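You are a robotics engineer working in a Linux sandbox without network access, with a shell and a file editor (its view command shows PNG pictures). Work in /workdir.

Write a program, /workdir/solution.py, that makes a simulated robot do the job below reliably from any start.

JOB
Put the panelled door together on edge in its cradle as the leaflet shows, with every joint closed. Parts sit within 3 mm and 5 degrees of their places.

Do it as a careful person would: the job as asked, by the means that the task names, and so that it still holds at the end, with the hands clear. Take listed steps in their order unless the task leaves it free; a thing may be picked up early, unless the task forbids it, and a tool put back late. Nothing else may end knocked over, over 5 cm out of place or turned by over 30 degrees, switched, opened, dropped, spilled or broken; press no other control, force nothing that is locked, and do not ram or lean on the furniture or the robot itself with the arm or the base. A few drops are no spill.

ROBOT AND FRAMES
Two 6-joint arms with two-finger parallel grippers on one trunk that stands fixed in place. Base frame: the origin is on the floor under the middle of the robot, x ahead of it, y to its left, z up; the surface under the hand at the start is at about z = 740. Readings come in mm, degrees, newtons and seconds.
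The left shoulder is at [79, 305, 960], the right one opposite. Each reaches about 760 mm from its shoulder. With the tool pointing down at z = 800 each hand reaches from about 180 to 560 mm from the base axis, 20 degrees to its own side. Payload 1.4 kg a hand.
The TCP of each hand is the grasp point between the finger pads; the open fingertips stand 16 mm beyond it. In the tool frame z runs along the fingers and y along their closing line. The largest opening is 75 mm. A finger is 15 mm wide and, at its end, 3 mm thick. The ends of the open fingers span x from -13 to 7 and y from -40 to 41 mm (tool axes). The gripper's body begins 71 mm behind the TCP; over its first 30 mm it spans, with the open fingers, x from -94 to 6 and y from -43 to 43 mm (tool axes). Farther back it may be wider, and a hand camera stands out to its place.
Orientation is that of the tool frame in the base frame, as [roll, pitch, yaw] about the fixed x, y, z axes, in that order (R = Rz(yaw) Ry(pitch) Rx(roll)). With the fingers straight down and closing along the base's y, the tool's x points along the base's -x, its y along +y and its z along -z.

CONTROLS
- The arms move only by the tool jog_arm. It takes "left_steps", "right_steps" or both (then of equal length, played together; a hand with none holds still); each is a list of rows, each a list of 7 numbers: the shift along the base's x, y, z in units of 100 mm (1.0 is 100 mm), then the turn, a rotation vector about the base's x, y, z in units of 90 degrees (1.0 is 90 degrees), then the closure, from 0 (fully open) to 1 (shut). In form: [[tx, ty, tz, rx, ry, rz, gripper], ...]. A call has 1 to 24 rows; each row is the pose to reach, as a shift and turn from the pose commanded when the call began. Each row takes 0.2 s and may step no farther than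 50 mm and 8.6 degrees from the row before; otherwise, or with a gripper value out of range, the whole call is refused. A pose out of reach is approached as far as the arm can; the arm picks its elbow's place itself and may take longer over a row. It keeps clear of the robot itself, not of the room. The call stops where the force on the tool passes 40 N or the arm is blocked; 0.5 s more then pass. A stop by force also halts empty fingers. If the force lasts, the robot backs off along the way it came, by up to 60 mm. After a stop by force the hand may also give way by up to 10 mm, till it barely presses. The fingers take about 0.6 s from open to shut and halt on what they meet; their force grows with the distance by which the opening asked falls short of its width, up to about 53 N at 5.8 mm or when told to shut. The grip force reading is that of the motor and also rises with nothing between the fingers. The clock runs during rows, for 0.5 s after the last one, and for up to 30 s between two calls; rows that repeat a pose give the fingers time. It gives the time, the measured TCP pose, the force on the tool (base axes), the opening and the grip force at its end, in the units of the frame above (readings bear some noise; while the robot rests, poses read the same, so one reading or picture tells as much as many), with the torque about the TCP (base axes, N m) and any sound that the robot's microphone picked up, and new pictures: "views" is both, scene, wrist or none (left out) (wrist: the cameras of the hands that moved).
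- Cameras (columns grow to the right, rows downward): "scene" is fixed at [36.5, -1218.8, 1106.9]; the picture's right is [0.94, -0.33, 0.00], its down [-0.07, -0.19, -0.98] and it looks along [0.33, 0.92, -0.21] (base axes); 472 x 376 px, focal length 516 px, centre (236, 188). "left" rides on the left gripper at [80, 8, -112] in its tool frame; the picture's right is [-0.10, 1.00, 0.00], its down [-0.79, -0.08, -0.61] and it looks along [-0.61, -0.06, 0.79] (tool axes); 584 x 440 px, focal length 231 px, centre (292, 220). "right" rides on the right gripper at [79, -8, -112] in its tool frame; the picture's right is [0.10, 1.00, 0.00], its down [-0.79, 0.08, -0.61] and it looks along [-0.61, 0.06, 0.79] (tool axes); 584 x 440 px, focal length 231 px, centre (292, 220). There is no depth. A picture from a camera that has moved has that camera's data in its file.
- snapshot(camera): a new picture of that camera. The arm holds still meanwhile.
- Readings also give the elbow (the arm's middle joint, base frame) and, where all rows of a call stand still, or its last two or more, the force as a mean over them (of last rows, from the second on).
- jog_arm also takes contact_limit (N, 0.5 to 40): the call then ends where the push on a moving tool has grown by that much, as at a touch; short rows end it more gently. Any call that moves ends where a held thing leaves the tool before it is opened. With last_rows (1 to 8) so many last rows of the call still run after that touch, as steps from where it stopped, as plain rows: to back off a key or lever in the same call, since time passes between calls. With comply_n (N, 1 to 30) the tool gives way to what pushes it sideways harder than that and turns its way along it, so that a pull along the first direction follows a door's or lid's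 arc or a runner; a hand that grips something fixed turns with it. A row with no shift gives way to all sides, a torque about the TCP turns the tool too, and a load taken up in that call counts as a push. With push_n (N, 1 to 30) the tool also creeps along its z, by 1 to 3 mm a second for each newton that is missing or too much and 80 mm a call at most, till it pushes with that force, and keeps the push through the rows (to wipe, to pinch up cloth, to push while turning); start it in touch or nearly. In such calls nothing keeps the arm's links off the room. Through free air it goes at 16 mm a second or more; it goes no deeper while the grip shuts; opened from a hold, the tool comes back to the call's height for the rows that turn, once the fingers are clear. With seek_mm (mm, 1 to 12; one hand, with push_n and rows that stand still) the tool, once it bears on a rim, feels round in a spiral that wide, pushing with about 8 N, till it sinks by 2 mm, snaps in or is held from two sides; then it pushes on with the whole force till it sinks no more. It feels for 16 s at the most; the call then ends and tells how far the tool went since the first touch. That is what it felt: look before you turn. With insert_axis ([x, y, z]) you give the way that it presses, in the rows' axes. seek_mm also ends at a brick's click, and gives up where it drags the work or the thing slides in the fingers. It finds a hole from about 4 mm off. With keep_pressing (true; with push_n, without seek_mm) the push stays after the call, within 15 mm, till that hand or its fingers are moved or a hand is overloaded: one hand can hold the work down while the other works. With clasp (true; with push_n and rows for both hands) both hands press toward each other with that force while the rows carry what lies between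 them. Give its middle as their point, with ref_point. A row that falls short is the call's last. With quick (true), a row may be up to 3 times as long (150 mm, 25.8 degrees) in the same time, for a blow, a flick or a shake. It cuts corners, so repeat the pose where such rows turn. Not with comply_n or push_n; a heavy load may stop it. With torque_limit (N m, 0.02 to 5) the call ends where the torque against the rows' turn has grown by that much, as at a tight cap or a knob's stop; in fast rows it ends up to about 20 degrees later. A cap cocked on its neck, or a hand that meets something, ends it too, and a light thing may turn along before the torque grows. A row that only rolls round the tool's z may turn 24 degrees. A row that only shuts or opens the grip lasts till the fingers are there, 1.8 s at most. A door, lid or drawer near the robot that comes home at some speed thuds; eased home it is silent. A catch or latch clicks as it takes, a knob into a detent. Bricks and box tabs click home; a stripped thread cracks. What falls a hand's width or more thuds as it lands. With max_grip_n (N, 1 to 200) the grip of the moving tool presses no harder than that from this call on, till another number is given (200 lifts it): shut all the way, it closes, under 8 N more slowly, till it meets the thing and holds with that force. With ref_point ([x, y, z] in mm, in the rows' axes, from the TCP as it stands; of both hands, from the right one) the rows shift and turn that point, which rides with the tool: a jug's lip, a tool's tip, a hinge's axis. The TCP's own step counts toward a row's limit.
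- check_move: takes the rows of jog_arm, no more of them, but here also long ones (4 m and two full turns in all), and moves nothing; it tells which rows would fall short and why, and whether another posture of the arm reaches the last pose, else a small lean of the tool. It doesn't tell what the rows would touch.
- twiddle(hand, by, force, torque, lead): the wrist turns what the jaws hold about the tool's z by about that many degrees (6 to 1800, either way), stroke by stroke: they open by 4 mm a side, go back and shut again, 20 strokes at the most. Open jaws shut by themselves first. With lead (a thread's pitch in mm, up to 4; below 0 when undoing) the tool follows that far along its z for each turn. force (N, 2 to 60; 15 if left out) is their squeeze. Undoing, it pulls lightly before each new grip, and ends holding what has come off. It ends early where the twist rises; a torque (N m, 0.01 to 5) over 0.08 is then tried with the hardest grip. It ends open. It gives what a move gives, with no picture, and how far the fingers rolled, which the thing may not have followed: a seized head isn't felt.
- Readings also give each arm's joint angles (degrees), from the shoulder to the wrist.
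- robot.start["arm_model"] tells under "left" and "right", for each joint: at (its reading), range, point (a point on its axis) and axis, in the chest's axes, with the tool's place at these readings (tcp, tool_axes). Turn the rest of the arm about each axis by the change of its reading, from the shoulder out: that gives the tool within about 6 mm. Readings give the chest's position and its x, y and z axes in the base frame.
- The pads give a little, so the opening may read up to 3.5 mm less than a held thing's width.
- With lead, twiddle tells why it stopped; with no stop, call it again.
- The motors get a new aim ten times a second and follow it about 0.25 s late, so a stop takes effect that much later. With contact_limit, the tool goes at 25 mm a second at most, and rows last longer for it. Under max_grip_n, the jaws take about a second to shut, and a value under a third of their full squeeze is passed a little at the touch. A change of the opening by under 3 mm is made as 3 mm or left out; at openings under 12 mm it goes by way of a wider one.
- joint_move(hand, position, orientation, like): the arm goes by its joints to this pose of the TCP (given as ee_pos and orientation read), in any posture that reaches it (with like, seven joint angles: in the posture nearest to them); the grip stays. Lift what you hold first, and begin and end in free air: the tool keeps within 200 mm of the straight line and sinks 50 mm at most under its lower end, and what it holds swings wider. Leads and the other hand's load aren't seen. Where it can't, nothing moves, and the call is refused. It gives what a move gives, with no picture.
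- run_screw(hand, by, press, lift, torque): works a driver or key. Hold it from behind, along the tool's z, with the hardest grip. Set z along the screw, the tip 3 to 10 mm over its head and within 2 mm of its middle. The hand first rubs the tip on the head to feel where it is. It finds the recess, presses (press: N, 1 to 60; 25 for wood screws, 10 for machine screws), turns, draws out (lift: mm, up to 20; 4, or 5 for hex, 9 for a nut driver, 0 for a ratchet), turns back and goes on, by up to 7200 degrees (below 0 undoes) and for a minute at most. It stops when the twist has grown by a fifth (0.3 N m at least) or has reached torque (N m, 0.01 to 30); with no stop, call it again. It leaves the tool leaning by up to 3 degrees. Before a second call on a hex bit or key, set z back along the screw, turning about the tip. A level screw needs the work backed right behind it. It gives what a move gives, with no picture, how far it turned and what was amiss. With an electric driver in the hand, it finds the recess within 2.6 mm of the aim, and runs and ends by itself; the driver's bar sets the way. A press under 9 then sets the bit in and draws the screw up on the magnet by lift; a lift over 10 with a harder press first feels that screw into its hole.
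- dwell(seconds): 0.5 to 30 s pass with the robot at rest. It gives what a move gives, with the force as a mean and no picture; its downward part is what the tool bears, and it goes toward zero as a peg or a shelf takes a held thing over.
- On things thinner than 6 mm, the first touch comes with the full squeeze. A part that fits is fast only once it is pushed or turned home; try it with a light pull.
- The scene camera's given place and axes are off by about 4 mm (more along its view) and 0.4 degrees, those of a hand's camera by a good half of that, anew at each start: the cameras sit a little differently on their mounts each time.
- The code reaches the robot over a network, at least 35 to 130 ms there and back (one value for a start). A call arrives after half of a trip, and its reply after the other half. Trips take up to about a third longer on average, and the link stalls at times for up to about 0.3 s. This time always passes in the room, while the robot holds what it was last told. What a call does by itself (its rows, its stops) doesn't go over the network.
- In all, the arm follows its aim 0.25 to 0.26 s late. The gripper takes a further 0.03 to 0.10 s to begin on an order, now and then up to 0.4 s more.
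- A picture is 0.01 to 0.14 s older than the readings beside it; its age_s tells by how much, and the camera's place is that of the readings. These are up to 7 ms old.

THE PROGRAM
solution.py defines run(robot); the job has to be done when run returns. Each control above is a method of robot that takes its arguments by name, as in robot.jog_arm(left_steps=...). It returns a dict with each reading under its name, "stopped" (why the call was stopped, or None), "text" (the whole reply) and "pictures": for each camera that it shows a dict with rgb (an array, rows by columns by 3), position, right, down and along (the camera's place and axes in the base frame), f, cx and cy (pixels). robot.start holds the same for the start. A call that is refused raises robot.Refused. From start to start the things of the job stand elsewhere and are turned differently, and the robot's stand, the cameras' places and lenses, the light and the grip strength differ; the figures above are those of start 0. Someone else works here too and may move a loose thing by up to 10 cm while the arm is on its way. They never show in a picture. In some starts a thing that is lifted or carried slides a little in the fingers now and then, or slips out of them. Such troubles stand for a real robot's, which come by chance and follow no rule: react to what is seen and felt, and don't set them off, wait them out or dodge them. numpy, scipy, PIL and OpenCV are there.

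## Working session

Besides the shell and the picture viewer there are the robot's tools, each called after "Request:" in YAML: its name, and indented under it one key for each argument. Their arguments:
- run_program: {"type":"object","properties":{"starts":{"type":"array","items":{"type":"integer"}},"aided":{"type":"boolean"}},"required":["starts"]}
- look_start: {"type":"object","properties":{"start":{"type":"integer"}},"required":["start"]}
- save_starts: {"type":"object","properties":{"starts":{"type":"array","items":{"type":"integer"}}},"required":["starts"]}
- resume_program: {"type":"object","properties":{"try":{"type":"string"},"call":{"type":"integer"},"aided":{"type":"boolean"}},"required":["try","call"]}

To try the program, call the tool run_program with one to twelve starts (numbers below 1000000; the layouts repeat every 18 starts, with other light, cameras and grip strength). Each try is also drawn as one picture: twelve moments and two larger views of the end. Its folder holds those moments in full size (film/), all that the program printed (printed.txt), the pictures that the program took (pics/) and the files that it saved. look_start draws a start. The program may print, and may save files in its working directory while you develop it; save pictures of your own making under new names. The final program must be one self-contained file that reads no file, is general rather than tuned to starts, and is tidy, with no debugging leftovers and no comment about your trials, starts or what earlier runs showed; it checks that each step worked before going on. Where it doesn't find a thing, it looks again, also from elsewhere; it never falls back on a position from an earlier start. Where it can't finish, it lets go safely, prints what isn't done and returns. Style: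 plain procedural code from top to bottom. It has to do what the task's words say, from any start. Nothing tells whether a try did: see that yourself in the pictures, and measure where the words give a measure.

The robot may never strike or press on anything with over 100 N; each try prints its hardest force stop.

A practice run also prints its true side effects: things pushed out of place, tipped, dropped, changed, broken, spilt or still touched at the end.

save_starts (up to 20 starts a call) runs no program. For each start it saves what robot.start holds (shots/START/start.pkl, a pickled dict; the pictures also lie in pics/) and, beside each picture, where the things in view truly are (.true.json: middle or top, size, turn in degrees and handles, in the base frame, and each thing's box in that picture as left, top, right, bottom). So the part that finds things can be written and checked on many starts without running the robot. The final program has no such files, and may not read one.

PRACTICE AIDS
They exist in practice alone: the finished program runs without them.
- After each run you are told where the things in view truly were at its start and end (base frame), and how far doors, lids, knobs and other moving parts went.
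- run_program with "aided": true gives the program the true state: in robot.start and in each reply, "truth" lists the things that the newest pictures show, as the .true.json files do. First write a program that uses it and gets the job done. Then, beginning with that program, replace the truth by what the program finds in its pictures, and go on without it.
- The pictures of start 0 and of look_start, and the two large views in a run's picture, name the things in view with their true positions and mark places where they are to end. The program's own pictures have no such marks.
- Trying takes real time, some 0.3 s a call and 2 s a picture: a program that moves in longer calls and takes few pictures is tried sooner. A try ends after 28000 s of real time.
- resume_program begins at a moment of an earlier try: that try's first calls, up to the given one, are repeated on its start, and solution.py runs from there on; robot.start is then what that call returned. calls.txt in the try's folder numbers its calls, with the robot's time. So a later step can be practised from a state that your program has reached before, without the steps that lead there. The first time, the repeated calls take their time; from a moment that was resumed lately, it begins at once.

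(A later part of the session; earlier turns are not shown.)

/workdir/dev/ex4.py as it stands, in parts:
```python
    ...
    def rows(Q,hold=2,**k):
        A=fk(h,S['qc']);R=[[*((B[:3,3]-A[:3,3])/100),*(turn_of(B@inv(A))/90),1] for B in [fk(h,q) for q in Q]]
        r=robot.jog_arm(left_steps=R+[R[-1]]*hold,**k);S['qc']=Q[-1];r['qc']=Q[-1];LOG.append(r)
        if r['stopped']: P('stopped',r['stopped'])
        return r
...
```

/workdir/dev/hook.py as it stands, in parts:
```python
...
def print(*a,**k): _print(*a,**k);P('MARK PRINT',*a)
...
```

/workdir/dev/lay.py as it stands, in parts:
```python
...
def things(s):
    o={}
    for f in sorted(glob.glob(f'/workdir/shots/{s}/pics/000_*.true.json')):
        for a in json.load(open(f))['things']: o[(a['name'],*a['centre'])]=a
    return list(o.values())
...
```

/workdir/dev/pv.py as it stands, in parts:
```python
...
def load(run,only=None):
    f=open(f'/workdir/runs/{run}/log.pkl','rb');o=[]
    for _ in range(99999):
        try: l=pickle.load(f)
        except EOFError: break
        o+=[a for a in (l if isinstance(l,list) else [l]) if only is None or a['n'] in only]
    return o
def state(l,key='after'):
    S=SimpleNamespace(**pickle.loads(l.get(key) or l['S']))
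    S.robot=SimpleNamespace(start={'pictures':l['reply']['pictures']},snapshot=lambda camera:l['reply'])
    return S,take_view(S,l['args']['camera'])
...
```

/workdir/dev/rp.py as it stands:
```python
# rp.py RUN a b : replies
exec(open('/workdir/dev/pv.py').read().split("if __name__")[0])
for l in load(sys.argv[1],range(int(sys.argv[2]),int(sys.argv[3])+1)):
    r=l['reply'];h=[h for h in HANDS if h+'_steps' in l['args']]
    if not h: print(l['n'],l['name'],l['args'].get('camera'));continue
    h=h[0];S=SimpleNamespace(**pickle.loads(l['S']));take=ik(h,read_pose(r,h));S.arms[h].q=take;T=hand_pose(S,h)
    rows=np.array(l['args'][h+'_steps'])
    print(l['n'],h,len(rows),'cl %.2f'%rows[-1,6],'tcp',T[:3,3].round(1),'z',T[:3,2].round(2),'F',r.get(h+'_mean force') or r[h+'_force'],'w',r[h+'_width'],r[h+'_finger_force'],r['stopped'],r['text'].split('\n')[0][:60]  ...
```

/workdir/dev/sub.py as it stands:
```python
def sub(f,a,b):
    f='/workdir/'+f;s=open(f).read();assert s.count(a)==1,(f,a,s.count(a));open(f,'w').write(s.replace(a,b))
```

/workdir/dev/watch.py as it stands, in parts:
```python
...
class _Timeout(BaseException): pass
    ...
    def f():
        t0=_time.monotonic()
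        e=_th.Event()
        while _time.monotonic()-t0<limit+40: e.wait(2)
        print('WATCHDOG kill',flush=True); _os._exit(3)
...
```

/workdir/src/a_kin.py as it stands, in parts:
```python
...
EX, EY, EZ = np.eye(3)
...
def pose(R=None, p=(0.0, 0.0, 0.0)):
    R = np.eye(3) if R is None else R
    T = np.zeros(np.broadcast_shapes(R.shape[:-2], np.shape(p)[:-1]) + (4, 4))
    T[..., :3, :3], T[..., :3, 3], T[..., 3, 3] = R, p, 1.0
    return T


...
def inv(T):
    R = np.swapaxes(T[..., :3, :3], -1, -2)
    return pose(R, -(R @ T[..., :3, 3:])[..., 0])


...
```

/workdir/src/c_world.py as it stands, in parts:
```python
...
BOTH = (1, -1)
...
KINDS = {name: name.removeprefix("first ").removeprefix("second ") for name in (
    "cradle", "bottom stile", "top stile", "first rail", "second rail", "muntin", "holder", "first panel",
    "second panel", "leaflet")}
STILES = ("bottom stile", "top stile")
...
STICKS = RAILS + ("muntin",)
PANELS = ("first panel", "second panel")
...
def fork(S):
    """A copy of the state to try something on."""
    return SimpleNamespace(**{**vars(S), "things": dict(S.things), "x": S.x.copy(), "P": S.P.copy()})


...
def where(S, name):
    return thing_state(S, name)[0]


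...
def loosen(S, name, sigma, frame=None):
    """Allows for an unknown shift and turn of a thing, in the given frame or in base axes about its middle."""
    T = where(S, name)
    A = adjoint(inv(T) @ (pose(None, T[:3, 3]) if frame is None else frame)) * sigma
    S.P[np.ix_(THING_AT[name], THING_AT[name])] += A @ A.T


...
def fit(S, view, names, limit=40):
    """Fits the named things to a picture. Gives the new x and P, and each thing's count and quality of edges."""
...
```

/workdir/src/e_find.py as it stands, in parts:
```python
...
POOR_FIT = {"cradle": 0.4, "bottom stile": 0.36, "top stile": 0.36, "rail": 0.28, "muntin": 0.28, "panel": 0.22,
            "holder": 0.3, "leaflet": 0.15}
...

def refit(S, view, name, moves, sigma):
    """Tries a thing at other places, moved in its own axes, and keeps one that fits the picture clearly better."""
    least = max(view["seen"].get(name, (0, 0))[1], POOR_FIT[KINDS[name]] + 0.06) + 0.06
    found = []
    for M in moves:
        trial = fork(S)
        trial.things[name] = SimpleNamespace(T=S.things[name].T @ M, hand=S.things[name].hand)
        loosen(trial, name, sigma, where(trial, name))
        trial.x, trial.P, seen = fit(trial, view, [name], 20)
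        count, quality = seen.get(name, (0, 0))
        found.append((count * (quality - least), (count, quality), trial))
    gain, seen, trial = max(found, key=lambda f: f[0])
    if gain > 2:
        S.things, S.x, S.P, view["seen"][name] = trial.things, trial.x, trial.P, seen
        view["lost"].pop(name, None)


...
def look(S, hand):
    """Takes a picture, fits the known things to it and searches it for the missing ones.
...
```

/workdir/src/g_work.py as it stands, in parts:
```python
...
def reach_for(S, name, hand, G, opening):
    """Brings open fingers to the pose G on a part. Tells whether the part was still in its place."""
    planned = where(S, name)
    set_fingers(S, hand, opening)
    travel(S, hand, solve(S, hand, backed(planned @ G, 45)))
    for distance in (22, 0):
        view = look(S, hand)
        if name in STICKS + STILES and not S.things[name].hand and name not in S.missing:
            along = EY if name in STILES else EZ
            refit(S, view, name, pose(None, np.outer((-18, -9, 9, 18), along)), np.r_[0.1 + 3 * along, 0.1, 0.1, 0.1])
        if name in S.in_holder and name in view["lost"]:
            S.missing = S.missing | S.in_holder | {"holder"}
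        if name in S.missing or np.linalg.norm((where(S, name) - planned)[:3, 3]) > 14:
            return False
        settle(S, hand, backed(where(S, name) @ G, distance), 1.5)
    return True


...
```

```bash
cd /workdir; awk -F'[][]' '$2>=18 && $2<=185' runs/043_start13/out.txt | cut -c1-170 | grep -v '^\[[0-9]*\] look' | head -130
```

```text
[23] inspected first rail 0.04 [-1. -0. -0.]
[26] inspected muntin -0.53 [-1. -0.  0.]
[28] inspected second rail 0.36 [ 1.  0. -0.]
[28] MARK sorted t=60.8 cpu=6 real=30 checks=17
[28] plan bottom stile l c0.6 p0,10 dir81/0 h0
[38] hold bottom stile left True F=0 -1 4 w=19.8
[40] MARK fetched bottom stile t=80.7 cpu=8 real=41 checks=24
[44] place d=2.2 -6.4 38.1 t=-2.8 -15.9 -0.2 F=1 -2 0 w=19.8
[45]    watch d=1.2 -4.7 36.6 t=-2.6 -15.7 -0.4 F=1 -2 0 w=19.8 
[47] place d=2.7 -7.0 35.1 t=-3.3 -16.1 0.1 F=-0 -1 -0 w=19.8
[48]    watch d=2.1 -5.9 33.9 t=-3.2 -16.0 0.1 F=-0 -1 -0 w=19.8 
[49] press [-0. -0. -1.] d=1.5 -4.9 25.6 t=-2.9 -15.8 0.0 F=-1 0 1 w=19.8
[51] creep to 2,-7: [0,-0>1,-5|-3,9] [0,-0>2,-7|-7,6]
[57] creep to 2,8: [0,1>2,-6|-12,3] [0,1>2,-6|-13,3] [0,1>2,-1|-11,2] [0,1>3,-1|-15,1] [0,2>4,2|-17,-2] [0,2>4,7|-17,-4]
[58] press [ 0.  5. -2.] d=1.9 21.5 20.9 t=3.2 -15.1 1.2 F=-3 4 3 w=19.8
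[59] press [-2.  3. -2.] d=-3.7 20.8 15.5 t=2.8 -14.9 2.5 F=5 -3 1 w=19.8
[60] press [-2.  2. -2.] d=-6.1 18.6 14.0 t=3.1 1.0 0.5 F=-4 8 2 w=19.8
[61] press [ 0.  0. -6.] d=-5.7 14.9 9.6 t=2.4 1.5 0.4 F=-6 9 9 w=19.8
[62]    watch d=-2.5 18.5 8.7 t=2.5 1.2 0.8 F=-6 9 9 w=19.8 
[63] press [ 0.  0. -4.] d=0.1 14.8 9.4 t=2.2 0.8 0.8 F=-6 9 7 w=19.8
[64] press [ -0.  -0. -12.] d=-0.5 14.8 9.5 t=2.4 0.7 0.7 F=-3 6 16 w=19.8
[65] press [ 0.  0. -2.] d=-0.3 14.4 9.0 t=2.4 0.7 0.7 F=-4 7 9 w=19.8
[66]    watch d=-1.6 14.7 8.6 t=2.5 0.6 0.5 F=-4 7 9 w=19.8 
[67] press [ -0.  -0. -18.] d=-0.9 14.3 10.0 t=2.7 0.7 0.6 F=-1 3 22 w=19.8
[68] press [ 0.  0. -2.] d=-0.9 14.4 8.2 t=2.7 0.7 0.6 F=2 -2 10 w=19.8
[69]    watch d=-1.6 14.6 8.5 t=2.7 0.6 0.5 F=2 -2 10 w=19.8 
[70] press [ -0.  -0. -24.] d=-1.3 14.3 9.4 t=2.7 0.2 0.6 F=0 0 29 w=19.8
[71] press [ 0.  0. -2.] d=-0.7 13.4 8.4 t=2.5 0.2 0.5 F=-6 8 7 w=19.8
[72]    watch d=-1.4 14.2 8.4 t=2.6 0.2 0.5 F=-6 8 7 w=19.8 
[73] press [0. 0. 0.] d=0.9 12.8 23.0 t=0.2 -0.4 -0.2 F=5 -7 -2 w=19.8
[73]    watch d=0.9 12.8 23.0 t=0.2 -0.4 -0.2 F=5 -7 -2 w=19.8 
[74] press [0. 0. 3.] d=1.4 14.6 30.0 t=0.6 -0.1 -0.0 F=-0 -1 -4 w=19.8
[75]    watch d=-0.9 14.9 28.9 t=0.5 0.4 -0.2 F=-0 -1 -4 w=19.8 
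[78] place d=3.5 -6.5 37.7 t=-2.8 -16.0 0.1 F=4 -5 -3 w=19.8
[79]    watch d=2.2 -8.7 33.5 t=-7.8 -15.8 -0.8 F=4 -5 -3 w=19.8 
[81] place d=3.5 -8.8 37.8 t=-3.5 -16.2 0.1 F=0 0 1 w=19.8
[82]    watch d=2.2 -9.0 37.2 t=-4.8 -16.0 -0.2 F=0 0 1 w=19.8 
[83] press [-0. -0. -1.] d=0.4 -5.2 22.3 t=-2.8 -15.4 -0.1 F=-3 7 -1 w=19.8
[84] creep to 2,-7: [0,-0>1,-7|-9,4]
[91] creep to 2,8: [0,1>1,-4|-14,-0] [0,1>1,-4|-16,-0] [0,1>1,-4|-16,-0] [0,2>1,-3|-16,-0] [0,2>1,-2|-16,-1] [0,3>2,-1|-15,-1] [0,3>4,16|-14,-9]
[92] press [ 0.  5. -2.] d=1.6 20.7 18.8 t=3.0 -15.0 0.8 F=-3 5 2 w=19.8
[93] press [-2.  3. -2.] d=-3.2 20.1 15.6 t=2.8 -15.0 2.1 F=5 -4 1 w=19.8
[94] press [-2.  2. -2.] d=-3.8 17.2 14.2 t=3.1 0.8 0.7 F=-5 9 2 w=19.8
[95] press [ 0.  0. -6.] d=-2.8 8.9 6.6 t=1.5 1.3 0.6 F=-7 11 8 w=19.8
[96]    watch d=-2.4 11.0 6.3 t=1.5 1.2 0.7 F=-7 11 8 w=19.8 
[97] press [ 0.  0. -4.] d=-2.3 9.0 6.6 t=1.4 1.2 0.6 F=-5 9 6 w=19.8
[98] press [ -0.  -0. -12.] d=-1.9 10.3 6.2 t=1.9 0.4 0.5 F=2 -2 17 w=19.8
[99] press [ 0.  0. -2.] d=-1.6 10.1 5.9 t=1.9 0.4 0.5 F=-3 6 6 w=19.8
[100]    watch d=-2.1 10.8 6.1 t=1.9 0.3 0.6 F=-3 6 6 w=19.8 
[101] press [ -0.  -0. -18.] d=-1.1 9.8 7.8 t=2.1 0.2 0.6 F=-2 3 21 w=19.8
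[102] press [ 0.  0. -2.] d=-1.8 9.7 5.8 t=2.1 0.5 0.6 F=2 0 10 w=19.8
[103]    watch d=-2.0 10.6 6.2 t=2.1 0.4 0.6 F=2 0 10 w=19.8 
[104] press [ -0.  -0. -24.] d=-1.0 9.8 8.0 t=2.3 -0.1 0.4 F=1 2 28 w=19.8
[105] press [ 0.  0. -2.] d=-1.7 10.0 5.7 t=2.3 0.3 0.5 F=2 -2 10 w=19.8
[106]    watch d=-1.9 10.6 6.2 t=2.1 0.2 0.5 F=2 -2 10 w=19.8 
[107] press [0. 0. 0.] d=-3.4 11.6 25.0 t=0.6 0.2 -0.1 F=4 -6 -2 w=19.8
[107]    watch d=-3.4 11.6 25.0 t=0.6 0.2 -0.1 F=4 -6 -2 w=19.8 
[108] press [0. 0. 3.] d=-2.0 10.8 33.2 t=0.0 -0.3 -0.2 F=6 -8 -2 w=19.8
[109]    watch d=-3.9 12.4 32.5 t=0.1 -0.1 -0.4 F=6 -8 -2 w=19.8 
[113] place d=1.3 -5.4 36.9 t=-2.6 -15.8 0.0 F=-0 0 -4 w=19.8
[114]    watch d=0.1 -6.7 35.3 t=-7.0 -15.8 -0.7 F=-0 0 -4 w=19.8 
[117] place d=3.5 -7.7 37.4 t=-3.1 -16.2 0.1 F=-1 3 0 w=19.8
[118]    watch d=3.0 -7.7 37.2 t=-4.4 -16.1 -0.1 F=-1 3 0 w=19.8 
[119] press [-0. -0. -1.] d=-1.0 -4.9 21.8 t=-2.6 -15.2 0.0 F=-4 7 -1 w=19.8
[120] creep to 2,-7: [0,-0>1,-9|-10,5]
[128] creep to 2,8: [0,1>0,-5|-12,1] [0,1>0,-4|-15,-0] [0,1>0,-4|-16,-0] [0,2>0,-3|-15,-0] [0,2>1,-2|-15,-0] [0,2>1,-1|-15,-1] [0,3>2,2|-14,-1] [0,3>2,15|-14,-7]
[129] press [ 0.  5. -2.] d=1.1 19.4 22.4 t=3.3 -14.9 0.7 F=-4 6 3 w=19.8
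[130] press [-2.  3. -2.] d=-3.0 19.2 19.8 t=3.2 -15.0 1.7 F=6 -4 1 w=19.8
[131] press [-2.  2. -2.] d=-3.8 13.3 14.9 t=2.6 0.9 0.8 F=-5 9 2 w=19.8
[132] press [ 0.  0. -6.] d=-2.7 4.9 6.8 t=0.7 1.1 0.7 F=-0 2 10 w=19.8
[133]    watch d=-2.2 6.7 6.4 t=0.7 1.0 0.8 F=-0 2 10 w=19.8 
[134] press [ 0.  0. -4.] d=-0.2 3.9 6.3 t=1.0 0.5 0.3 F=-6 10 6 w=19.8
[135] press [ -0.  -0. -12.] d=-0.1 4.0 6.3 t=0.8 -0.5 0.2 F=4 -3 11 w=19.8
[136] press [ 0.  0. -2.] d=0.5 2.3 7.3 t=0.4 -0.4 0.1 F=-5 8 4 w=19.8
[137]    watch d=-0.1 3.5 6.3 t=0.5 -0.4 0.1 F=-5 8 4 w=19.8 
[138] press [ -0.  -0. -18.] d=1.4 2.8 7.8 t=0.9 -0.5 0.1 F=1 -1 21 w=19.8
[139] press [ 0.  0. -2.] d=0.0 3.1 5.7 t=0.8 -0.1 0.0 F=5 -7 9 w=19.8
[140]    watch d=-0.1 3.6 6.3 t=0.7 -0.3 -0.0 F=5 -7 9 w=19.8 
[141] press [ -0.  -0. -24.] d=1.6 3.1 8.6 t=1.1 -0.6 -0.1 F=-1 3 25 w=19.8
[142] press [ 0.  0. -2.] d=0.2 3.1 5.8 t=1.1 -0.1 0.0 F=0 0 9 w=19.8
[143]    watch d=-0.1 2.0 5.6 t=-2.6 -0.2 -0.2 F=0 0 9 w=19.8 
[144] press [0. 0. 0.] d=-0.9 4.2 20.5 t=-1.1 -0.6 -0.2 F=1 -1 -4 w=19.8
[144]    watch d=-0.9 4.2 20.5 t=-1.1 -0.6 -0.2 F=1 -1 -4 w=19.8 
[145] press [0. 0. 3.] d=2.5 4.5 29.8 t=-1.1 -1.8 -0.3 F=6 -6 -3 w=19.8
[146]    watch d=2.2 3.1 29.9 t=-2.6 -1.9 -0.3 F=6 -6 -3 w=19.8 
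[147] press [0. 0. 6.] d=6.8 6.0 32.6 t=-1.5 -3.2 -0.5 F=3 -4 -2 w=19.8
[148]    watch d=6.2 5.7 31.7 t=-2.0 -3.1 -0.5 F=3 -4 -2 w=19.8 
[148] MARK PRINT Trying again: the bottom stile doesn't go in.
[148] TRACE put_in:2213 < run:2307
[155] plan bottom stile lrl c9.9 p0,10 dir-91/35 h0
[155] MARK fetched bottom stile t=260.4 cpu=29 real=213 checks=113
[167] hold bottom stile right True F=-1 -1 2 w=19.6
[171] MARK handed t=312.1 cpu=34 real=254 checks=123
[181] hold bottom stile left True F=1 0 -1 w=19.8
```

```bash
cd /workdir; grep -E '^\[(4[0-9]|6[0-9]|7[0-9])\] (look|REFIT)' runs/043_start13/out.txt | cut -c1-170; python3 dev/pv.py 043_start13 48,62,75,79 2 1.3; python3 dev/rp.py 043_start13 48 62 | cut -c1-200
```

```text
[40] look left botile:174/0.53 cradle:225/0.82 topile:169/0.85 
[42] look left botile:173/0.42 secnel:10/0.50 cradle:89/1.04 firail:21/0.86 
[45] look left botile:173/0.42 secnel:6/0.43 cradle:85/1.06 firail:24/0.85 
[48] look left botile:174/0.42 secnel:6/0.53 cradle:85/1.03 firail:26/0.82 
[62] look left secnel:2/0.71 cradle:120/0.88 firail:9/0.65 LOST bottom stile
[66] look left secnel:3/0.27 cradle:120/0.90 firail:11/0.65 LOST bottom stile
[69] look left secnel:3/0.33 cradle:118/0.90 firail:11/0.68 LOST bottom stile
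[72] look left secnel:3/0.67 cradle:118/0.90 firail:12/0.61 LOST bottom stile
[75] look left secnel:2/0.15 cradle:100/0.90 firail:13/0.66 LOST bottom stile
[79] look left botile:174/0.39 secnel:6/0.47 cradle:84/1.04 firail:24/0.84 
48 snapshot left
49 left 5 cl 1.00 tcp [360.4 -38.5 803.9] z [ 0.27 -0.04 -0.96] F [-0.94, 0.48, 0.81] w 19.8 51.9 None 
50 left 2 cl 1.00 tcp [360.9 -38.8 803.9] z [ 0.27 -0.04 -0.96] F [-2.2, 4.1, -0.1] w 19.8 51.6 None 
51 left 2 cl 1.00 tcp [361.4 -39.7 801.1] z [ 0.28 -0.05 -0.96] F [-2.2, 3.7, 0.7] w 19.8 51.9 None 
52 left 2 cl 1.00 tcp [363.5 -37.4 798.3] z [ 0.28 -0.06 -0.96] F [3.1, -6.5, 0.0] w 19.8 51.4 None 
53 left 2 cl 1.00 tcp [361.7 -38.  796. ] z [ 0.29 -0.06 -0.96] F [1.6, -6.1, 0.4] w 19.8 52.3 None 
54 left 2 cl 1.00 tcp [362.2 -34.1 796.5] z [ 0.28 -0.05 -0.96] F [-3.9, 4.7, 1.4] w 19.8 51.9 None 
55 left 2 cl 1.00 tcp [363.4 -34.3 794.8] z [ 0.29 -0.06 -0.96] F [2.3, -6.5, 1.0] w 19.8 51.6 None 
56 left 2 cl 1.00 tcp [363.3 -30.5 792. ] z [ 0.28 -0.05 -0.96] F [2.8, -5.8, -0.1] w 19.8 52.1 None 
57 left 2 cl 1.00 tcp [363.8 -25.6 790.8] z [ 0.28 -0.05 -0.96] F [2.4, -5.5, -0.4] w 19.8 52.1 None 
58 left 6 cl 1.00 tcp [359.6 -12.9 798. ] z [ 0.26  0.08 -0.96] F [-2.96, 4.44, 2.81] w 19.8 51.5 None 
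59 left 5 cl 1.00 tcp [357.4 -16.7 795.7] z [ 0.26  0.05 -0.96] F [4.6, -3.09, 1.29] w 19.8 52.0 None 
60 left 10 cl 1.00 tcp [358.5 -11.  789.2] z [-0.04  0.09 -1.  ] F [-4.11, 7.97, 1.8] w 19.8 51.3 None 
61 left 8 cl 1.00 tcp [363.9 -21.6 788.3] z [-0.02  0.05 -1.  ] F [-5.53, 9.16, 9.45] w 19.8 52.0 None 
62 snapshot left
```

View /workdir/dev/s.png

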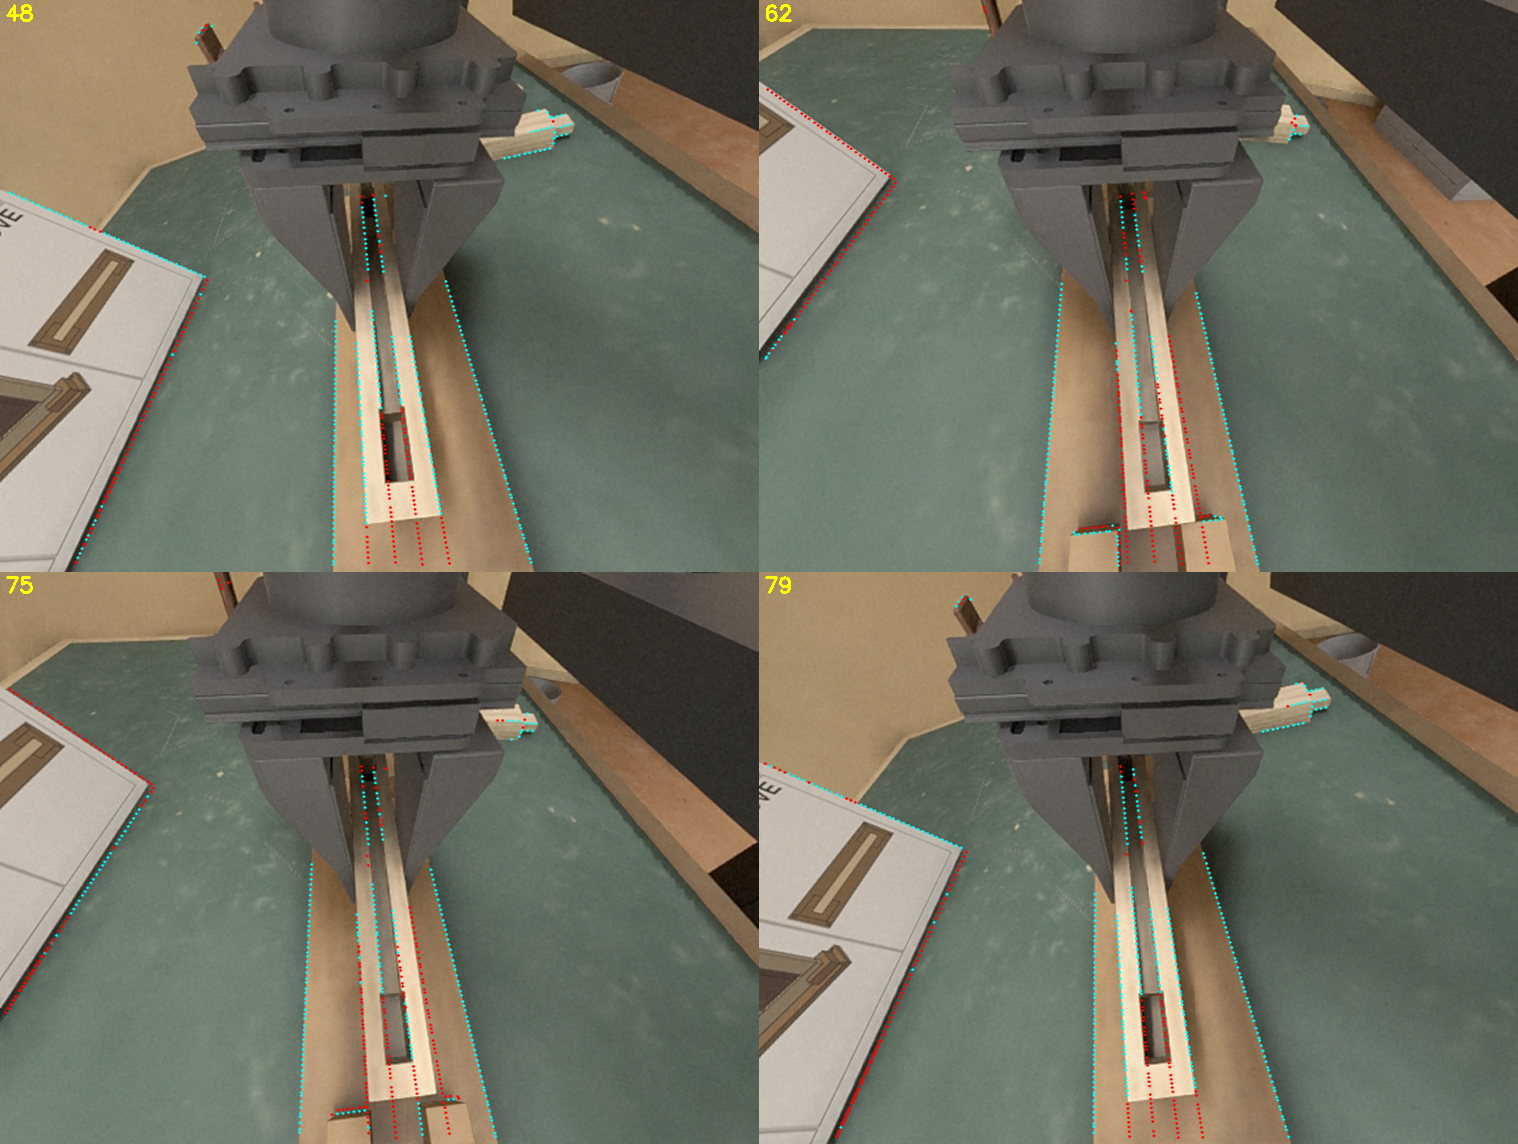

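```bash
cd /workdir; awk -F'[][]' '$2>=1 && $2<=42' runs/043_start13/out.txt | cut -c1-190; python3 dev/pv.py 043_start13 $(awk -F'[][]' '$2>=29 && $2<=42 && /look/{printf "%s,",$2}' runs/043_start13/out.txt | sed 's/,$//') 2 1.3
```

```text
[4] look left  
[6] look left botile:116/0.87 
[8] look left  
[10] look left botile:181/0.99 holder:44/0.70 firnel:53/0.61 secnel:50/0.62 
[13] look right holder:38/0.90 firnel:20/0.82 cradle:159/0.77 firail:92/0.83 
[15] look right holder:56/0.84 firnel:61/0.69 secnel:32/0.50 cradle:201/0.83 firail:18/0.64 secail:17/0.55 
[17] look right botile:80/0.83 holder:15/0.68 firnel:69/0.58 secnel:85/0.47 cradle:101/0.86 topile:48/0.73 
[19] look right botile:172/0.86 holder:48/0.79 firnel:67/0.56 secnel:22/0.54 cradle:190/0.82 topile:96/0.87 firail:125/0.65 secail:115/0.46 muntin:88/0.34 
[23] look right botile:26/0.76 holder:56/0.81 firnel:28/0.72 cradle:168/0.76 topile:29/0.37 firail:193/0.70 secail:35/1.08 
[23] inspected first rail 0.04 [-1. -0. -0.]
[26] look right holder:11/0.96 muntin:305/0.29 
[26] inspected muntin -0.53 [-1. -0.  0.]
[28] look right holder:39/0.90 secail:325/0.44 muntin:135/0.37 
[28] inspected second rail 0.36 [ 1.  0. -0.]
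[28] MARK sorted t=60.8 cpu=6 real=30 checks=17
[28] plan bottom stile l c0.6 p0,10 dir81/0 h0
[32] look left botile:226/0.66 cradle:226/0.75 topile:157/0.82 
[36] look left botile:229/0.62 cradle:228/0.77 topile:153/0.82 
[38] hold bottom stile left True F=0 -1 4 w=19.8
[40] look left botile:174/0.53 cradle:225/0.82 topile:169/0.85 
[40] MARK fetched bottom stile t=80.7 cpu=8 real=41 checks=24
[42] look left botile:173/0.42 secnel:10/0.50 cradle:89/1.04 firail:21/0.86 
```

View /workdir/dev/s.png

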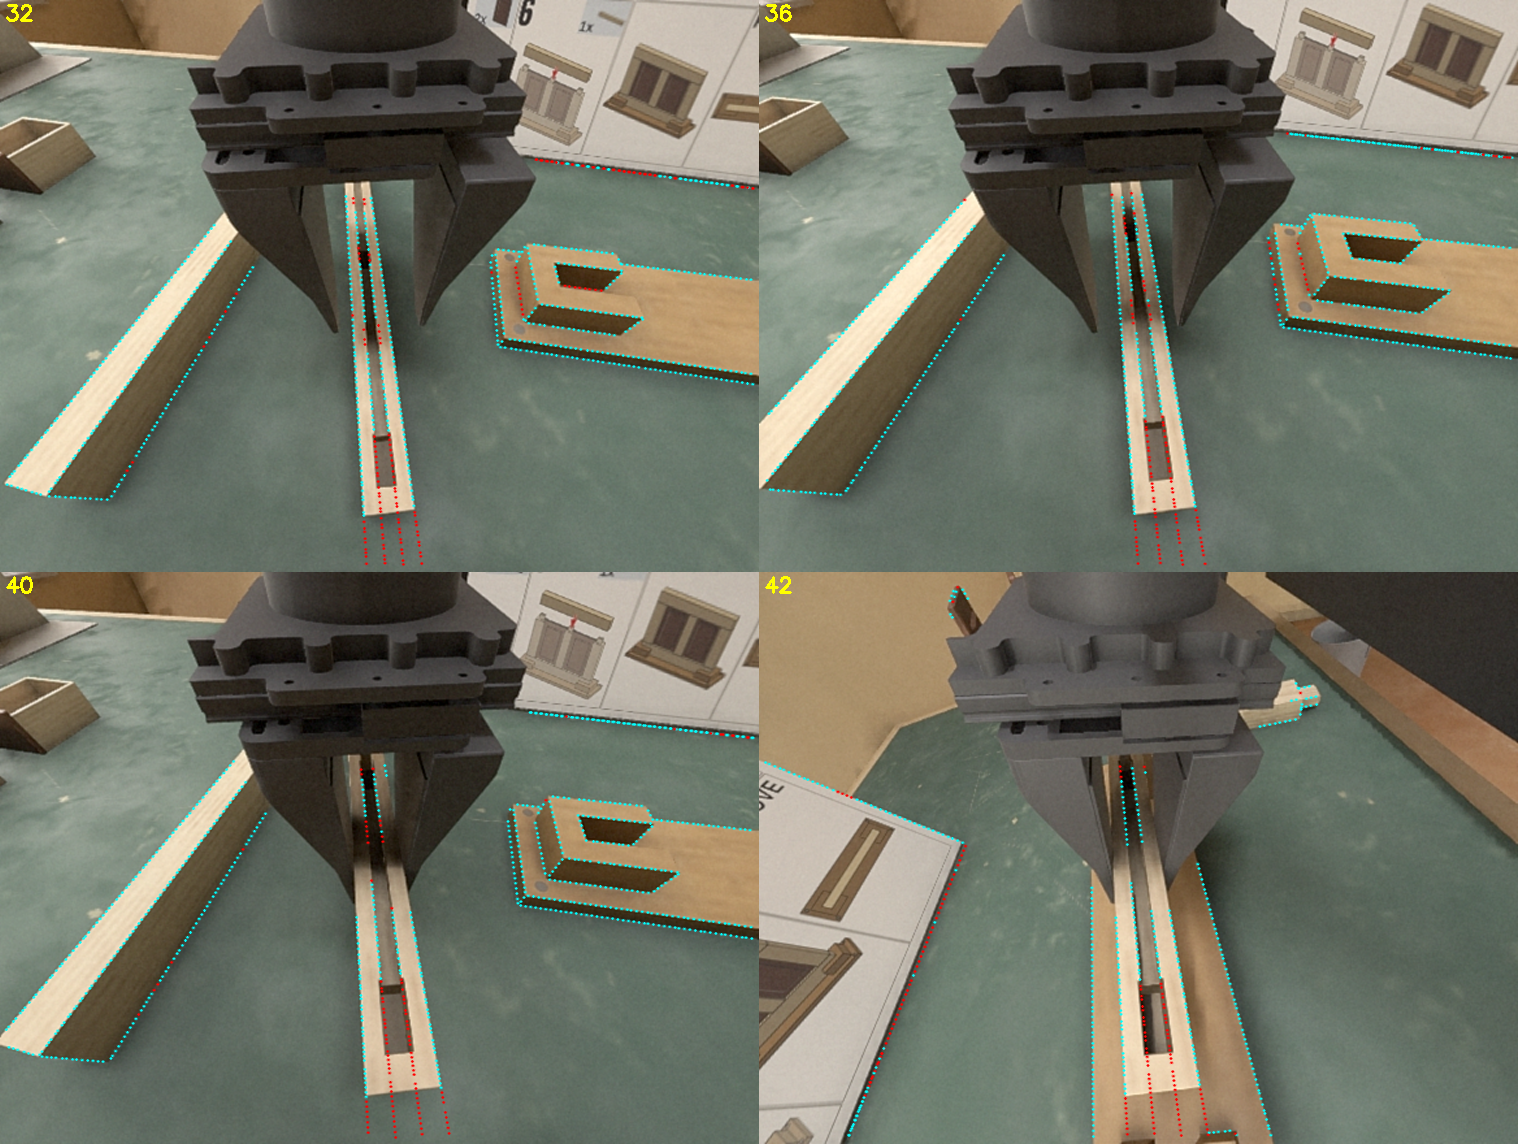

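```bash
cd /workdir; cat dev/pv.py; cat dev/rp.py; grep -c REFIT runs/040*/out.txt; grep -h REFIT runs/040*/out.txt | cut -c1-120 | head -40
```

```text
# pv.py RUN call,call,... [cols] [scale] [crop u0,v0,u1,v1 in upright picture] : pictures with overlay
exec(open('/workdir/dev/base.py').read())
def load(run,only=None):
    f=open(f'/workdir/runs/{run}/log.pkl','rb');o=[]
    for _ in range(99999):
        try: l=pickle.load(f)
        except EOFError: break
        o+=[a for a in (l if isinstance(l,list) else [l]) if only is None or a['n'] in only]
    return o
def state(l,key='after'):
    S=SimpleNamespace(**pickle.loads(l.get(key) or l['S']))
    S.robot=SimpleNamespace(start={'pictures':l['reply']['pictures']},snapshot=lambda camera:l['reply'])
    return S,take_view(S,l['args']['camera'])
if __name__=='__main__':
    L={l["n"]:l for l in load(sys.argv[1])};ims=[];sc=float(sys.argv[4]) if len(sys.argv)>4 else 1
    for k in sys.argv[2].split(','):
        raw=k.endswith('r');l=L[int(k.rstrip('r'))];S,v=state(l)
        im=overlay(S,v,s=sc) if not raw else np.ascontiguousarray(cv2.resize((255*(v['rgb']/255)**.8).astype('u1'),None,fx=sc,fy=sc,interpolation=cv2.INTER_CUBIC)[::-1,::-1])
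        if len(sys.argv)>5: a,b,c,d=[int(float(t)*sc) for t in sys.argv[5].split(',')];im=np.ascontiguousarray(im[b:d,a:c])
        cv2.putText(im,k,(5,20),0,.7,(255,255,0),2);ims.append(im)
    sheet(ims,int(sys.argv[3]) if len(sys.argv)>3 else 3,'/workdir/dev/s.png')
# rp.py RUN a b : replies
exec(open('/workdir/dev/pv.py').read().split("if __name__")[0])
for l in load(sys.argv[1],range(int(sys.argv[2]),int(sys.argv[3])+1)):
    r=l['reply'];h=[h for h in HANDS if h+'_steps' in l['args']]
    if not h: print(l['n'],l['name'],l['args'].get('camera'));continue
    h=h[0];S=SimpleNamespace(**pickle.loads(l['S']));take=ik(h,read_pose(r,h));S.arms[h].q=take;T=hand_pose(S,h)
    rows=np.array(l['args'][h+'_steps'])
    print(l['n'],h,len(rows),'cl %.2f'%rows[-1,6],'tcp',T[:3,3].round(1),'z',T[:3,2].round(2),'F',r.get(h+'_mean force') or r[h+'_force'],'w',r[h+'_width'],r[h+'_finger_force'],r['stopped'],r['text'].split('\n')[0][:60] if len(sys.argv)>4 else '')
runs/040_start120/out.txt:3
runs/040_start121/out.txt:0
runs/040_start122/out.txt:0
runs/040_start123/out.txt:6
runs/040_start124/out.txt:7
runs/040_start125/out.txt:7
runs/040_start126/out.txt:2
runs/040_start127/out.txt:1
runs/040_start128/out.txt:0
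runs/040_start129/out.txt:4
runs/040_start130/out.txt:3
runs/040_start131/out.txt:3
[53] REFIT bottom stile 0.51>0.69 [ 0.  19.8 -0. ] [0. 0. 0.]
[450] REFIT top stile 0.00>0.91 [ -0.1 -10.8   0.1] [ 3.2 -0.   0.1]
[451] REFIT top stile 0.43>0.55 [ 0.1 13.  -0.2] [-0.  -0.2  0.1]
[84] REFIT bottom stile 0.48>0.64 [ 0.  -1.6  0.9] [-3.3  0.   0.2]
[89] REFIT bottom stile 0.45>0.63 [0.1 0.  0.8] [-4.4  0.   0.3]
[90] REFIT cradle 0.60>0.68 [ 0.4 -0.2 -0. ] [ 0. -0.  0.]
[141] REFIT first rail 0.00>0.47 [ 4.6  0.9 -1.2] [-0.3  4.1  1.9]
[178] REFIT second rail 0.35>0.46 [ 2.3 -0.1 -0.2] [-0.3 -0.9  0.2]
[493] REFIT first panel 0.26>0.43 [-0.   0.6 -1.5] [ 2.3 -0.   0.2]
[154] REFIT second rail 0.38>0.55 [-5.9 -0.   0.8] [-0.  -4.7 -0. ]
[201] REFIT muntin 0.50>0.66 [ 0.6  0.  -0.6] [0.  0.2 0. ]
[212] REFIT muntin 0.47>0.62 [ 1.8 -0.4  0.2] [-0.4 -0.  -1.2]
[339] REFIT top stile 0.00>0.63 [ 0.   0.9 -0. ] [-1.7 -0.1  0.1]
[343] REFIT top stile 0.00>0.63 [-0.   0.8 -0. ] [-2.1  0.1  0.1]
[347] REFIT top stile 0.00>0.62 [ 0.1 -0.  -0.3] [-2.6 -0.  -0.1]
[351] REFIT top stile 0.00>0.61 [ 0.1  1.  -0.4] [-2.7  0.  -0.1]
[228] REFIT muntin 0.41>0.62 [ 1.6 -0.2 -0.4] [-0.4 -3.5  0.1]
[240] REFIT muntin 0.51>0.61 [ 0.9 -0.2 -0.9] [-0.1  1.1 -0.7]
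[608] REFIT top stile 0.00>0.75 [  0.  -24.1  -0.4] [ 3.2 -0.  -0.1]
[609] REFIT top stile 0.40>0.57 [-0.  24.   0.1] [-0. -0. -0.]
[623] REFIT top stile 0.00>0.73 [  0.1 -24.   -0.4] [ 3.5  0.  -0. ]
[624] REFIT top stile 0.42>0.54 [-0.  17.6  0.1] [-0.1 -0.  -0.1]
[643] REFIT top stile 0.00>0.74 [ 0.  -0.1  0.6] [3.7 0.  0. ]
[65] REFIT cradle 0.73>0.83 [ 0.1 31.4 -0.1] [-0.  -0.1  0. ]
[66] REFIT cradle 0.53>0.77 [ -0.  -31.5   0. ] [ 0.  0. -0.]
[477] REFIT second panel 0.46>0.54 [ 0.4  2.2 -0.2] [ 0.1 -0.5  0.3]
[166] REFIT second rail 0.47>0.59 [ 7.6 -0.1  0.5] [0.  5.4 0.1]
[167] REFIT second rail 0.28>0.66 [-4.6  0.2 -0.4] [-0.1 -3.9 -0.4]
[233] REFIT muntin 0.45>0.55 [ 2.3 -0.5  0.3] [-0.1  1.3 -1.6]
[375] REFIT top stile 0.69>0.82 [-0.  -0.1  0. ] [ 0.1  0.  -0. ]
[76] REFIT cradle 0.62>0.70 [ 0.5 -0.1 -0. ] [-0. -0. -0.]
[211] REFIT muntin 0.50>0.71 [4.3 0.2 0.7] [ 0.2 -3.6 -0.1]
[367] REFIT second panel 0.47>0.75 [ 0.1  0.1 -7. ] [-0.1  0.3 -0.3]
[189] REFIT muntin 0.49>0.57 [-6.5  0.1 -0.3] [0.  0.1 0.3]
[192] REFIT muntin 0.37>0.70 [ 3.2 -0.1  0.6] [0.  1.9 0. ]
[383] REFIT second panel 0.42>0.63 [ 0.8 -0.3  2. ] [ 0.2 -0.1  0. ]
```

```bash
cd /workdir; cat > dev/t69.py <<'E'
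# table of fits along a bar's length
exec(open('/workdir/dev/pv.py').read().split("if __name__")[0])
import re
cv2.setNumThreads(1);out=[]
for run in sorted(glob.glob('/workdir/runs/040*'))[int(sys.argv[1])::2]:
    run=os.path.basename(run);txt=open(f'/workdir/runs/{run}/out.txt').read().split('\n');want={};looks=[]
    for l in txt:
        m=re.match(r'\[(\d+)\] look (\w+)',l)
        if m: looks.append((int(m[1]),m[2]))
        m=re.match(r'\[(\d+)\] hold (.*) (left|right) True',l)
        if m and 'panel' not in m[2]:
            for n,h in looks[-2:]: want[n]=m[2]
    for l in load(run):
        if 'after' not in l: continue
        S,v=state(l);names=[(n,'held' if S.things[n].hand==v['hand'] else 'other') for n in STILES+STICKS if n in S.things and S.things[n].hand]
        if l['n'] in want and not S.things[want[l['n']]].hand: names=[(want[l['n']],'lying')]
        for name,mode in names:
            if mode!='lying' and l['n']%3: continue
            along=EY if name in STILES else EZ;rows=[];T0=where(S,name)
            for s in range(-108,109,12):
                t=fork(S);t.things[name]=SimpleNamespace(T=S.things[name].T@pose(None,s*along),hand=S.things[name].hand)
                loosen(t,name,np.r_[0.1+3*along,.1,.1,.1],where(t,name));t.x,t.P,seen=fit(t,v,[name],20)
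                rows.append((s,(inv(T0)@where(t,name))[:3,3]@along,*seen.get(name,(0,0))))
            out.append((run,l['n'],name,mode,np.array(rows)))
pickle.dump(out,open(f'/workdir/dev/along{sys.argv[1]}.pkl','wb'))
E
export OMP_NUM_THREADS=1 OPENBLAS_NUM_THREADS=1; time ( (timeout 570 python3 dev/t69.py 0) & timeout 570 python3 dev/t69.py 1; wait ); cat > dev/t70.py <<'E'
import pickle,numpy as np,sys
D=pickle.load(open('/workdir/dev/along0.pkl','rb'))+pickle.load(open('/workdir/dev/along1.pkl','rb'))
for c in (.15,.25,.35,.45):
  for mode in ('lying','held','other'):
    for kind in ('stile','stick'):
        M=[]
        for run,n,name,m,R in D:
            if m!=mode or ('stile' in name)!=(kind=='stile'): continue
            merit=R[:,2]*(R[:,3]-c);far=np.abs(R[:,1])>5
            M.append((merit[9]-merit[far].max(),merit[9]-merit[np.abs(R[:,1])>20].max()))
        M=np.array(M);print(c,mode,kind,len(M),'margin pct',np.percentile(M[:,0],(0,2,10,50)).round(1),'>20mm',np.percentile(M[:,1],(0,2,10,50)).round(1))
E
python3 dev/t70.py
```

```text
0.15 lying stile 50 margin pct [-6.7 -3.1 -0.   6.9] >20mm [-0.5  0.   0.8 13.1]
0.15 lying stick 72 margin pct [ 2.1  3.6  7.2 19.1] >20mm [ 6.3  7.4 12.6 25.7]
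0.15 held stile 62 margin pct [-16.8 -11.1  -2.8   0.5] >20mm [-16.8 -11.1  -2.7   1.6]
0.15 held stick 56 margin pct [-6.3 -3.2  2.5  7.7] >20mm [ 0.8  2.6  5.1 11.8]
0.15 other stile 48 margin pct [-8.4  2.   3.8 12.2] >20mm [-2.   2.9  5.4 18.1]
0.15 other stick 65 margin pct [-0.2  0.   1.8  9.7] >20mm [ 0.   0.1  4.9 13.9]
0.25 lying stile 50 margin pct [-7.1 -3.9  0.2  6.8] >20mm [-0.4  0.   0.9 13.1]
0.25 lying stick 72 margin pct [ 2.6  4.3  7.5 20.1] >20mm [ 7.3  8.5 13.4 26.1]
0.25 held stile 62 margin pct [-13.2  -7.6  -1.7   0.5] >20mm [-13.2  -7.6  -0.9   1.8]
0.25 held stick 56 margin pct [-5.6 -2.1  2.4  7.6] >20mm [ 1.5  1.8  4.9 11.6]
0.25 other stile 48 margin pct [-4.7  2.5  3.7 12.5] >20mm [ 1.2  3.8  6.  18.2]
0.25 other stick 65 margin pct [-0.9 -0.   2.  10.5] >20mm [-0.3  0.   4.1 13.9]
0.35 lying stile 50 margin pct [-7.5 -4.7  0.4  6.8] >20mm [-0.3  0.   0.9 13.2]
0.35 lying stick 72 margin pct [ 3.1  4.9  8.1 20.1] >20mm [ 8.3  9.6 13.1 25.2]
0.35 held stile 62 margin pct [-9.6 -4.5 -1.1  0.7] >20mm [-9.6 -4.2 -0.7  1.7]
0.35 held stick 56 margin pct [-4.9 -0.9  2.2  7.4] >20mm [ 0.2  0.7  3.8 11.1]
0.35 other stile 48 margin pct [-1.   1.1  3.6 12.6] >20mm [ 1.2  2.9  5.9 18.5]
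0.35 other stick 65 margin pct [-1.6 -0.2  1.9  9.8] >20mm [-0.9 -0.1  3.2 12.5]
0.45 lying stile 50 margin pct [-7.9 -5.5  0.4  6.6] >20mm [-0.2  0.   0.9 12.6]
0.45 lying stick 72 margin pct [ 3.6  5.4  8.2 19.5] >20mm [ 9.3 10.7 13.  24.3]
0.45 held stile 62 margin pct [-6.  -4.3 -0.9  0.6] >20mm [-6.  -4.  -0.3  1.8]
0.45 held stick 56 margin pct [-4.2 -1.2  0.9  7.2] >20mm [-1.3 -0.6  2.7 10.6]
0.45 other stile 48 margin pct [-1.5 -0.4  4.  12.4] >20mm [-1.5 -0.4  5.3 17.8]
0.45 other stick 65 margin pct [-3.8 -2.6  0.3  8.4] >20mm [-3.8 -2.6  1.  10.5]
real	1m42.329s
user	3m9.698s
sys	0m1.802s
```

```bash
cd /workdir; python3 - <<'E'
exec(open('dev/sub.py').read())
sub('src/e_find.py','''def refit(S, view, name, moves, sigma):
    """Tries a thing at other places, moved in its own axes, and keeps one that fits the picture clearly better."""
    least = max(view["seen"].get(name, (0, 0))[1], POOR_FIT[KINDS[name]] + 0.06) + 0.06
    found = []
    for M in moves:
        trial = fork(S)
        trial.things[name] = SimpleNamespace(T=S.things[name].T @ M, hand=S.things[name].hand)
        loosen(trial, name, sigma, where(trial, name))
        trial.x, trial.P, seen = fit(trial, view, [name], 20)
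        count, quality = seen.get(name, (0, 0))
        found.append((count * (quality - least), (count, quality), trial))
    gain, seen, trial = max(found, key=lambda f: f[0])
    if gain > 2:
        S.things, S.x, S.P, view["seen"][name] = trial.things, trial.x, trial.P, seen
        view["lost"].pop(name, None)
''','''def refit(S, view, name, moves, sigma, margin=0.06):
    """Tries a thing at other places, moved in its own axes, and keeps one that fits the picture clearly better."""
    fair, found = POOR_FIT[KINDS[name]] + 0.06, []
    for M in moves:
        trial = fork(S)
        trial.things[name] = SimpleNamespace(T=S.things[name].T @ M, hand=S.things[name].hand)
        loosen(trial, name, sigma, where(trial, name))
        trial.x, trial.P, seen = fit(trial, view, [name], 20)
        count, quality = seen.get(name, (0, 0))
        moved = np.linalg.norm((where(trial, name) - where(S, name))[:3, 3])
        found.append((count * (quality - fair - margin) - min(moved / 4, 3), (count, quality), trial))
    merit, seen, trial = max(found, key=lambda f: f[0])
    count, quality = view["seen"].get(name, (0, 0))
    if merit > count * max(quality - fair, 0) + 2:
        S.things, S.x, S.P, view["seen"][name] = trial.things, trial.x, trial.P, seen
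        view["lost"].pop(name, None)


def check_length(S, view, name):
    """Finds a bar anew along its length, where a shift leaves its long edges as they were."""
    if name not in S.missing | set(PANELS):
        along = EY if name in STILES else EZ
        refit(S, view, name, pose(None, np.outer(range(-108, 109, 9), along)), np.r_[0.1 + 3 * along, 0.1, 0.1, 0.1], 0)
''')
sub('src/g_work.py','''        if name in STICKS + STILES and not S.things[name].hand and name not in S.missing:
            along = EY if name in STILES else EZ
            refit(S, view, name, pose(None, np.outer((-18, -9, 9, 18), along)), np.r_[0.1 + 3 * along, 0.1, 0.1, 0.1])
''','''        check_length(S, view, name)
''')
E
cat > dev/t71.py <<'E'
# lengthwise displacement test
exec(open('/workdir/dev/pv.py').read().split("if __name__")[0])
import re
cv2.setNumThreads(1);rng=np.random.default_rng(0)
D=pickle.load(open(f'/workdir/dev/along{sys.argv[1]}.pkl','rb'));res={}
for run in sorted({d[0] for d in D}):
    want={d[1]:d[2:4] for d in D if d[0]==run and d[3]!='held'}
    for l in load(run,want):
        name,mode=want[l['n']];along=EY if name in STILES else EZ;T0=where(state(l)[0],name)
        if mode=='other' and l['n']%2: continue
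        for d in (0,rng.choice(BOTH)*rng.uniform(12,50),rng.choice(BOTH)*rng.uniform(50,100)):
            S,v=state(l,'S');S.things[name]=SimpleNamespace(T=S.things[name].T@pose(None,d*along),hand=S.things[name].hand)
            v=look(S,v['hand']);check_length(S,v,name);e=(inv(T0)@where(S,name))[:3,3]@along
            r='missing' if name in S.missing else 'ok' if abs(e)<5 else 'same' if abs(e-d)<5 else 'wrong'
            res.setdefault((mode,'stile' in name,0 if d==0 else 1 if abs(d)<50 else 2),[]).append(r)
            if r=='wrong': print(run,l['n'],name,mode,round(d),round(e))
for k in sorted(res): print(k,{r:res[k].count(r) for r in set(res[k])})
E
export OMP_NUM_THREADS=1 OPENBLAS_NUM_THREADS=1; time ( (timeout 570 python3 dev/t71.py 0 > dev/a0.txt) & timeout 570 python3 dev/t71.py 1 > dev/a1.txt; wait ); cat dev/a0.txt dev/a1.txt
```

```text
040_start120 42 bottom stile lying -22 21
040_start120 42 bottom stile lying -52 22
040_start120 45 bottom stile lying 43 22
040_start120 45 bottom stile lying 96 23
040_start120 427 top stile lying 46 25
040_start120 430 top stile lying -34 -19
040_start122 31 bottom stile lying 21 8
040_start122 31 bottom stile lying -81 8
040_start122 33 bottom stile lying 44 7
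040_start122 33 bottom stile lying 89 8
040_start122 122 second rail lying 68 5
040_start122 539 top stile lying 40 13
040_start124 36 bottom stile lying -49 -8
040_start124 38 bottom stile lying 49 -9
040_start124 315 top stile lying 98 -23
040_start124 320 top stile lying -62 -46
040_start126 135 second rail lying 22 14
040_start126 135 second rail lying -85 8
040_start130 37 bottom stile lying -70 -8
040_start130 40 bottom stile lying -30 -9
040_start130 91 first rail lying -15 16
040_start130 93 first rail lying -31 15
040_start130 93 first rail lying -58 16
040_start130 126 first rail other 24 -12
040_start130 413 top stile lying -74 -25
('lying', False, 0) {'ok': 36}
('lying', False, 1) {'ok': 33, 'wrong': 3}
('lying', False, 2) {'ok': 29, 'wrong': 3, 'missing': 4}
('lying', True, 0) {'ok': 24}
('lying', True, 1) {'ok': 5, 'wrong': 10, 'same': 6, 'missing': 3}
('lying', True, 2) {'ok': 9, 'wrong': 8, 'missing': 7}
('other', False, 0) {'ok': 16}
('other', False, 1) {'ok': 13, 'wrong': 1, 'same': 2}
('other', False, 2) {'ok': 12, 'same': 4}
('other', True, 0) {'ok': 11}
('other', True, 1) {'ok': 10, 'same': 1}
('other', True, 2) {'ok': 10, 'same': 1}
040_start121 32 bottom stile lying -22 6
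040_start121 186 second rail other 51 25
040_start121 215 muntin lying 82 6
040_start121 475 top stile lying -66 -17
040_start123 168 second rail lying -23 5
040_start123 240 muntin other -88 -7
040_start123 759 top stile lying 89 -5
040_start123 762 top stile lying 40 -6
040_start125 32 bottom stile lying -86 8
040_start125 35 bottom stile lying -51 10
040_start125 162 second rail other 51 120
040_start125 234 muntin other -62 -38
040_start127 633 top stile lying 0 -30
040_start127 633 top stile lying -47 -31
040_start127 633 top stile lying -87 -6
040_start129 38 bottom stile lying -76 9
040_start129 228 muntin other -96 -72
040_start129 371 top stile lying 47 -8
040_start129 375 top stile lying 93 -11
040_start129 384 top stile other -58 6
040_start129 600 top stile other 60 35
040_start131 32 bottom stile lying -31 -21
040_start131 32 bottom stile lying -99 -17
040_start131 37 bottom stile lying -49 -19
040_start131 37 bottom stile lying 90 -17
040_start131 454 top stile lying -27 -5
040_start131 456 top stile lying -57 27
('lying', False, 0) {'ok': 36}
('lying', False, 1) {'wrong': 1, 'ok': 35}
('lying', False, 2) {'missing': 2, 'wrong': 1, 'ok': 33}
('lying', True, 0) {'wrong': 1, 'ok': 25}
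('lying', True, 1) {'missing': 1, 'wrong': 7, 'same': 8, 'ok': 10}
('lying', True, 2) {'missing': 1, 'wrong': 10, 'same': 1, 'ok': 14}
('other', False, 0) {'ok': 17}
('other', False, 1) {'same': 3, 'ok': 14}
('other', False, 2) {'wrong': 5, 'same': 1, 'ok': 11}
('other', True, 0) {'ok': 13}
('other', True, 1) {'same': 4, 'ok': 9}
('other', True, 2) {'wrong': 2, 'same': 2, 'ok': 9}
real	4m14.940s
user	7m44.086s
sys	0m1.203s
```

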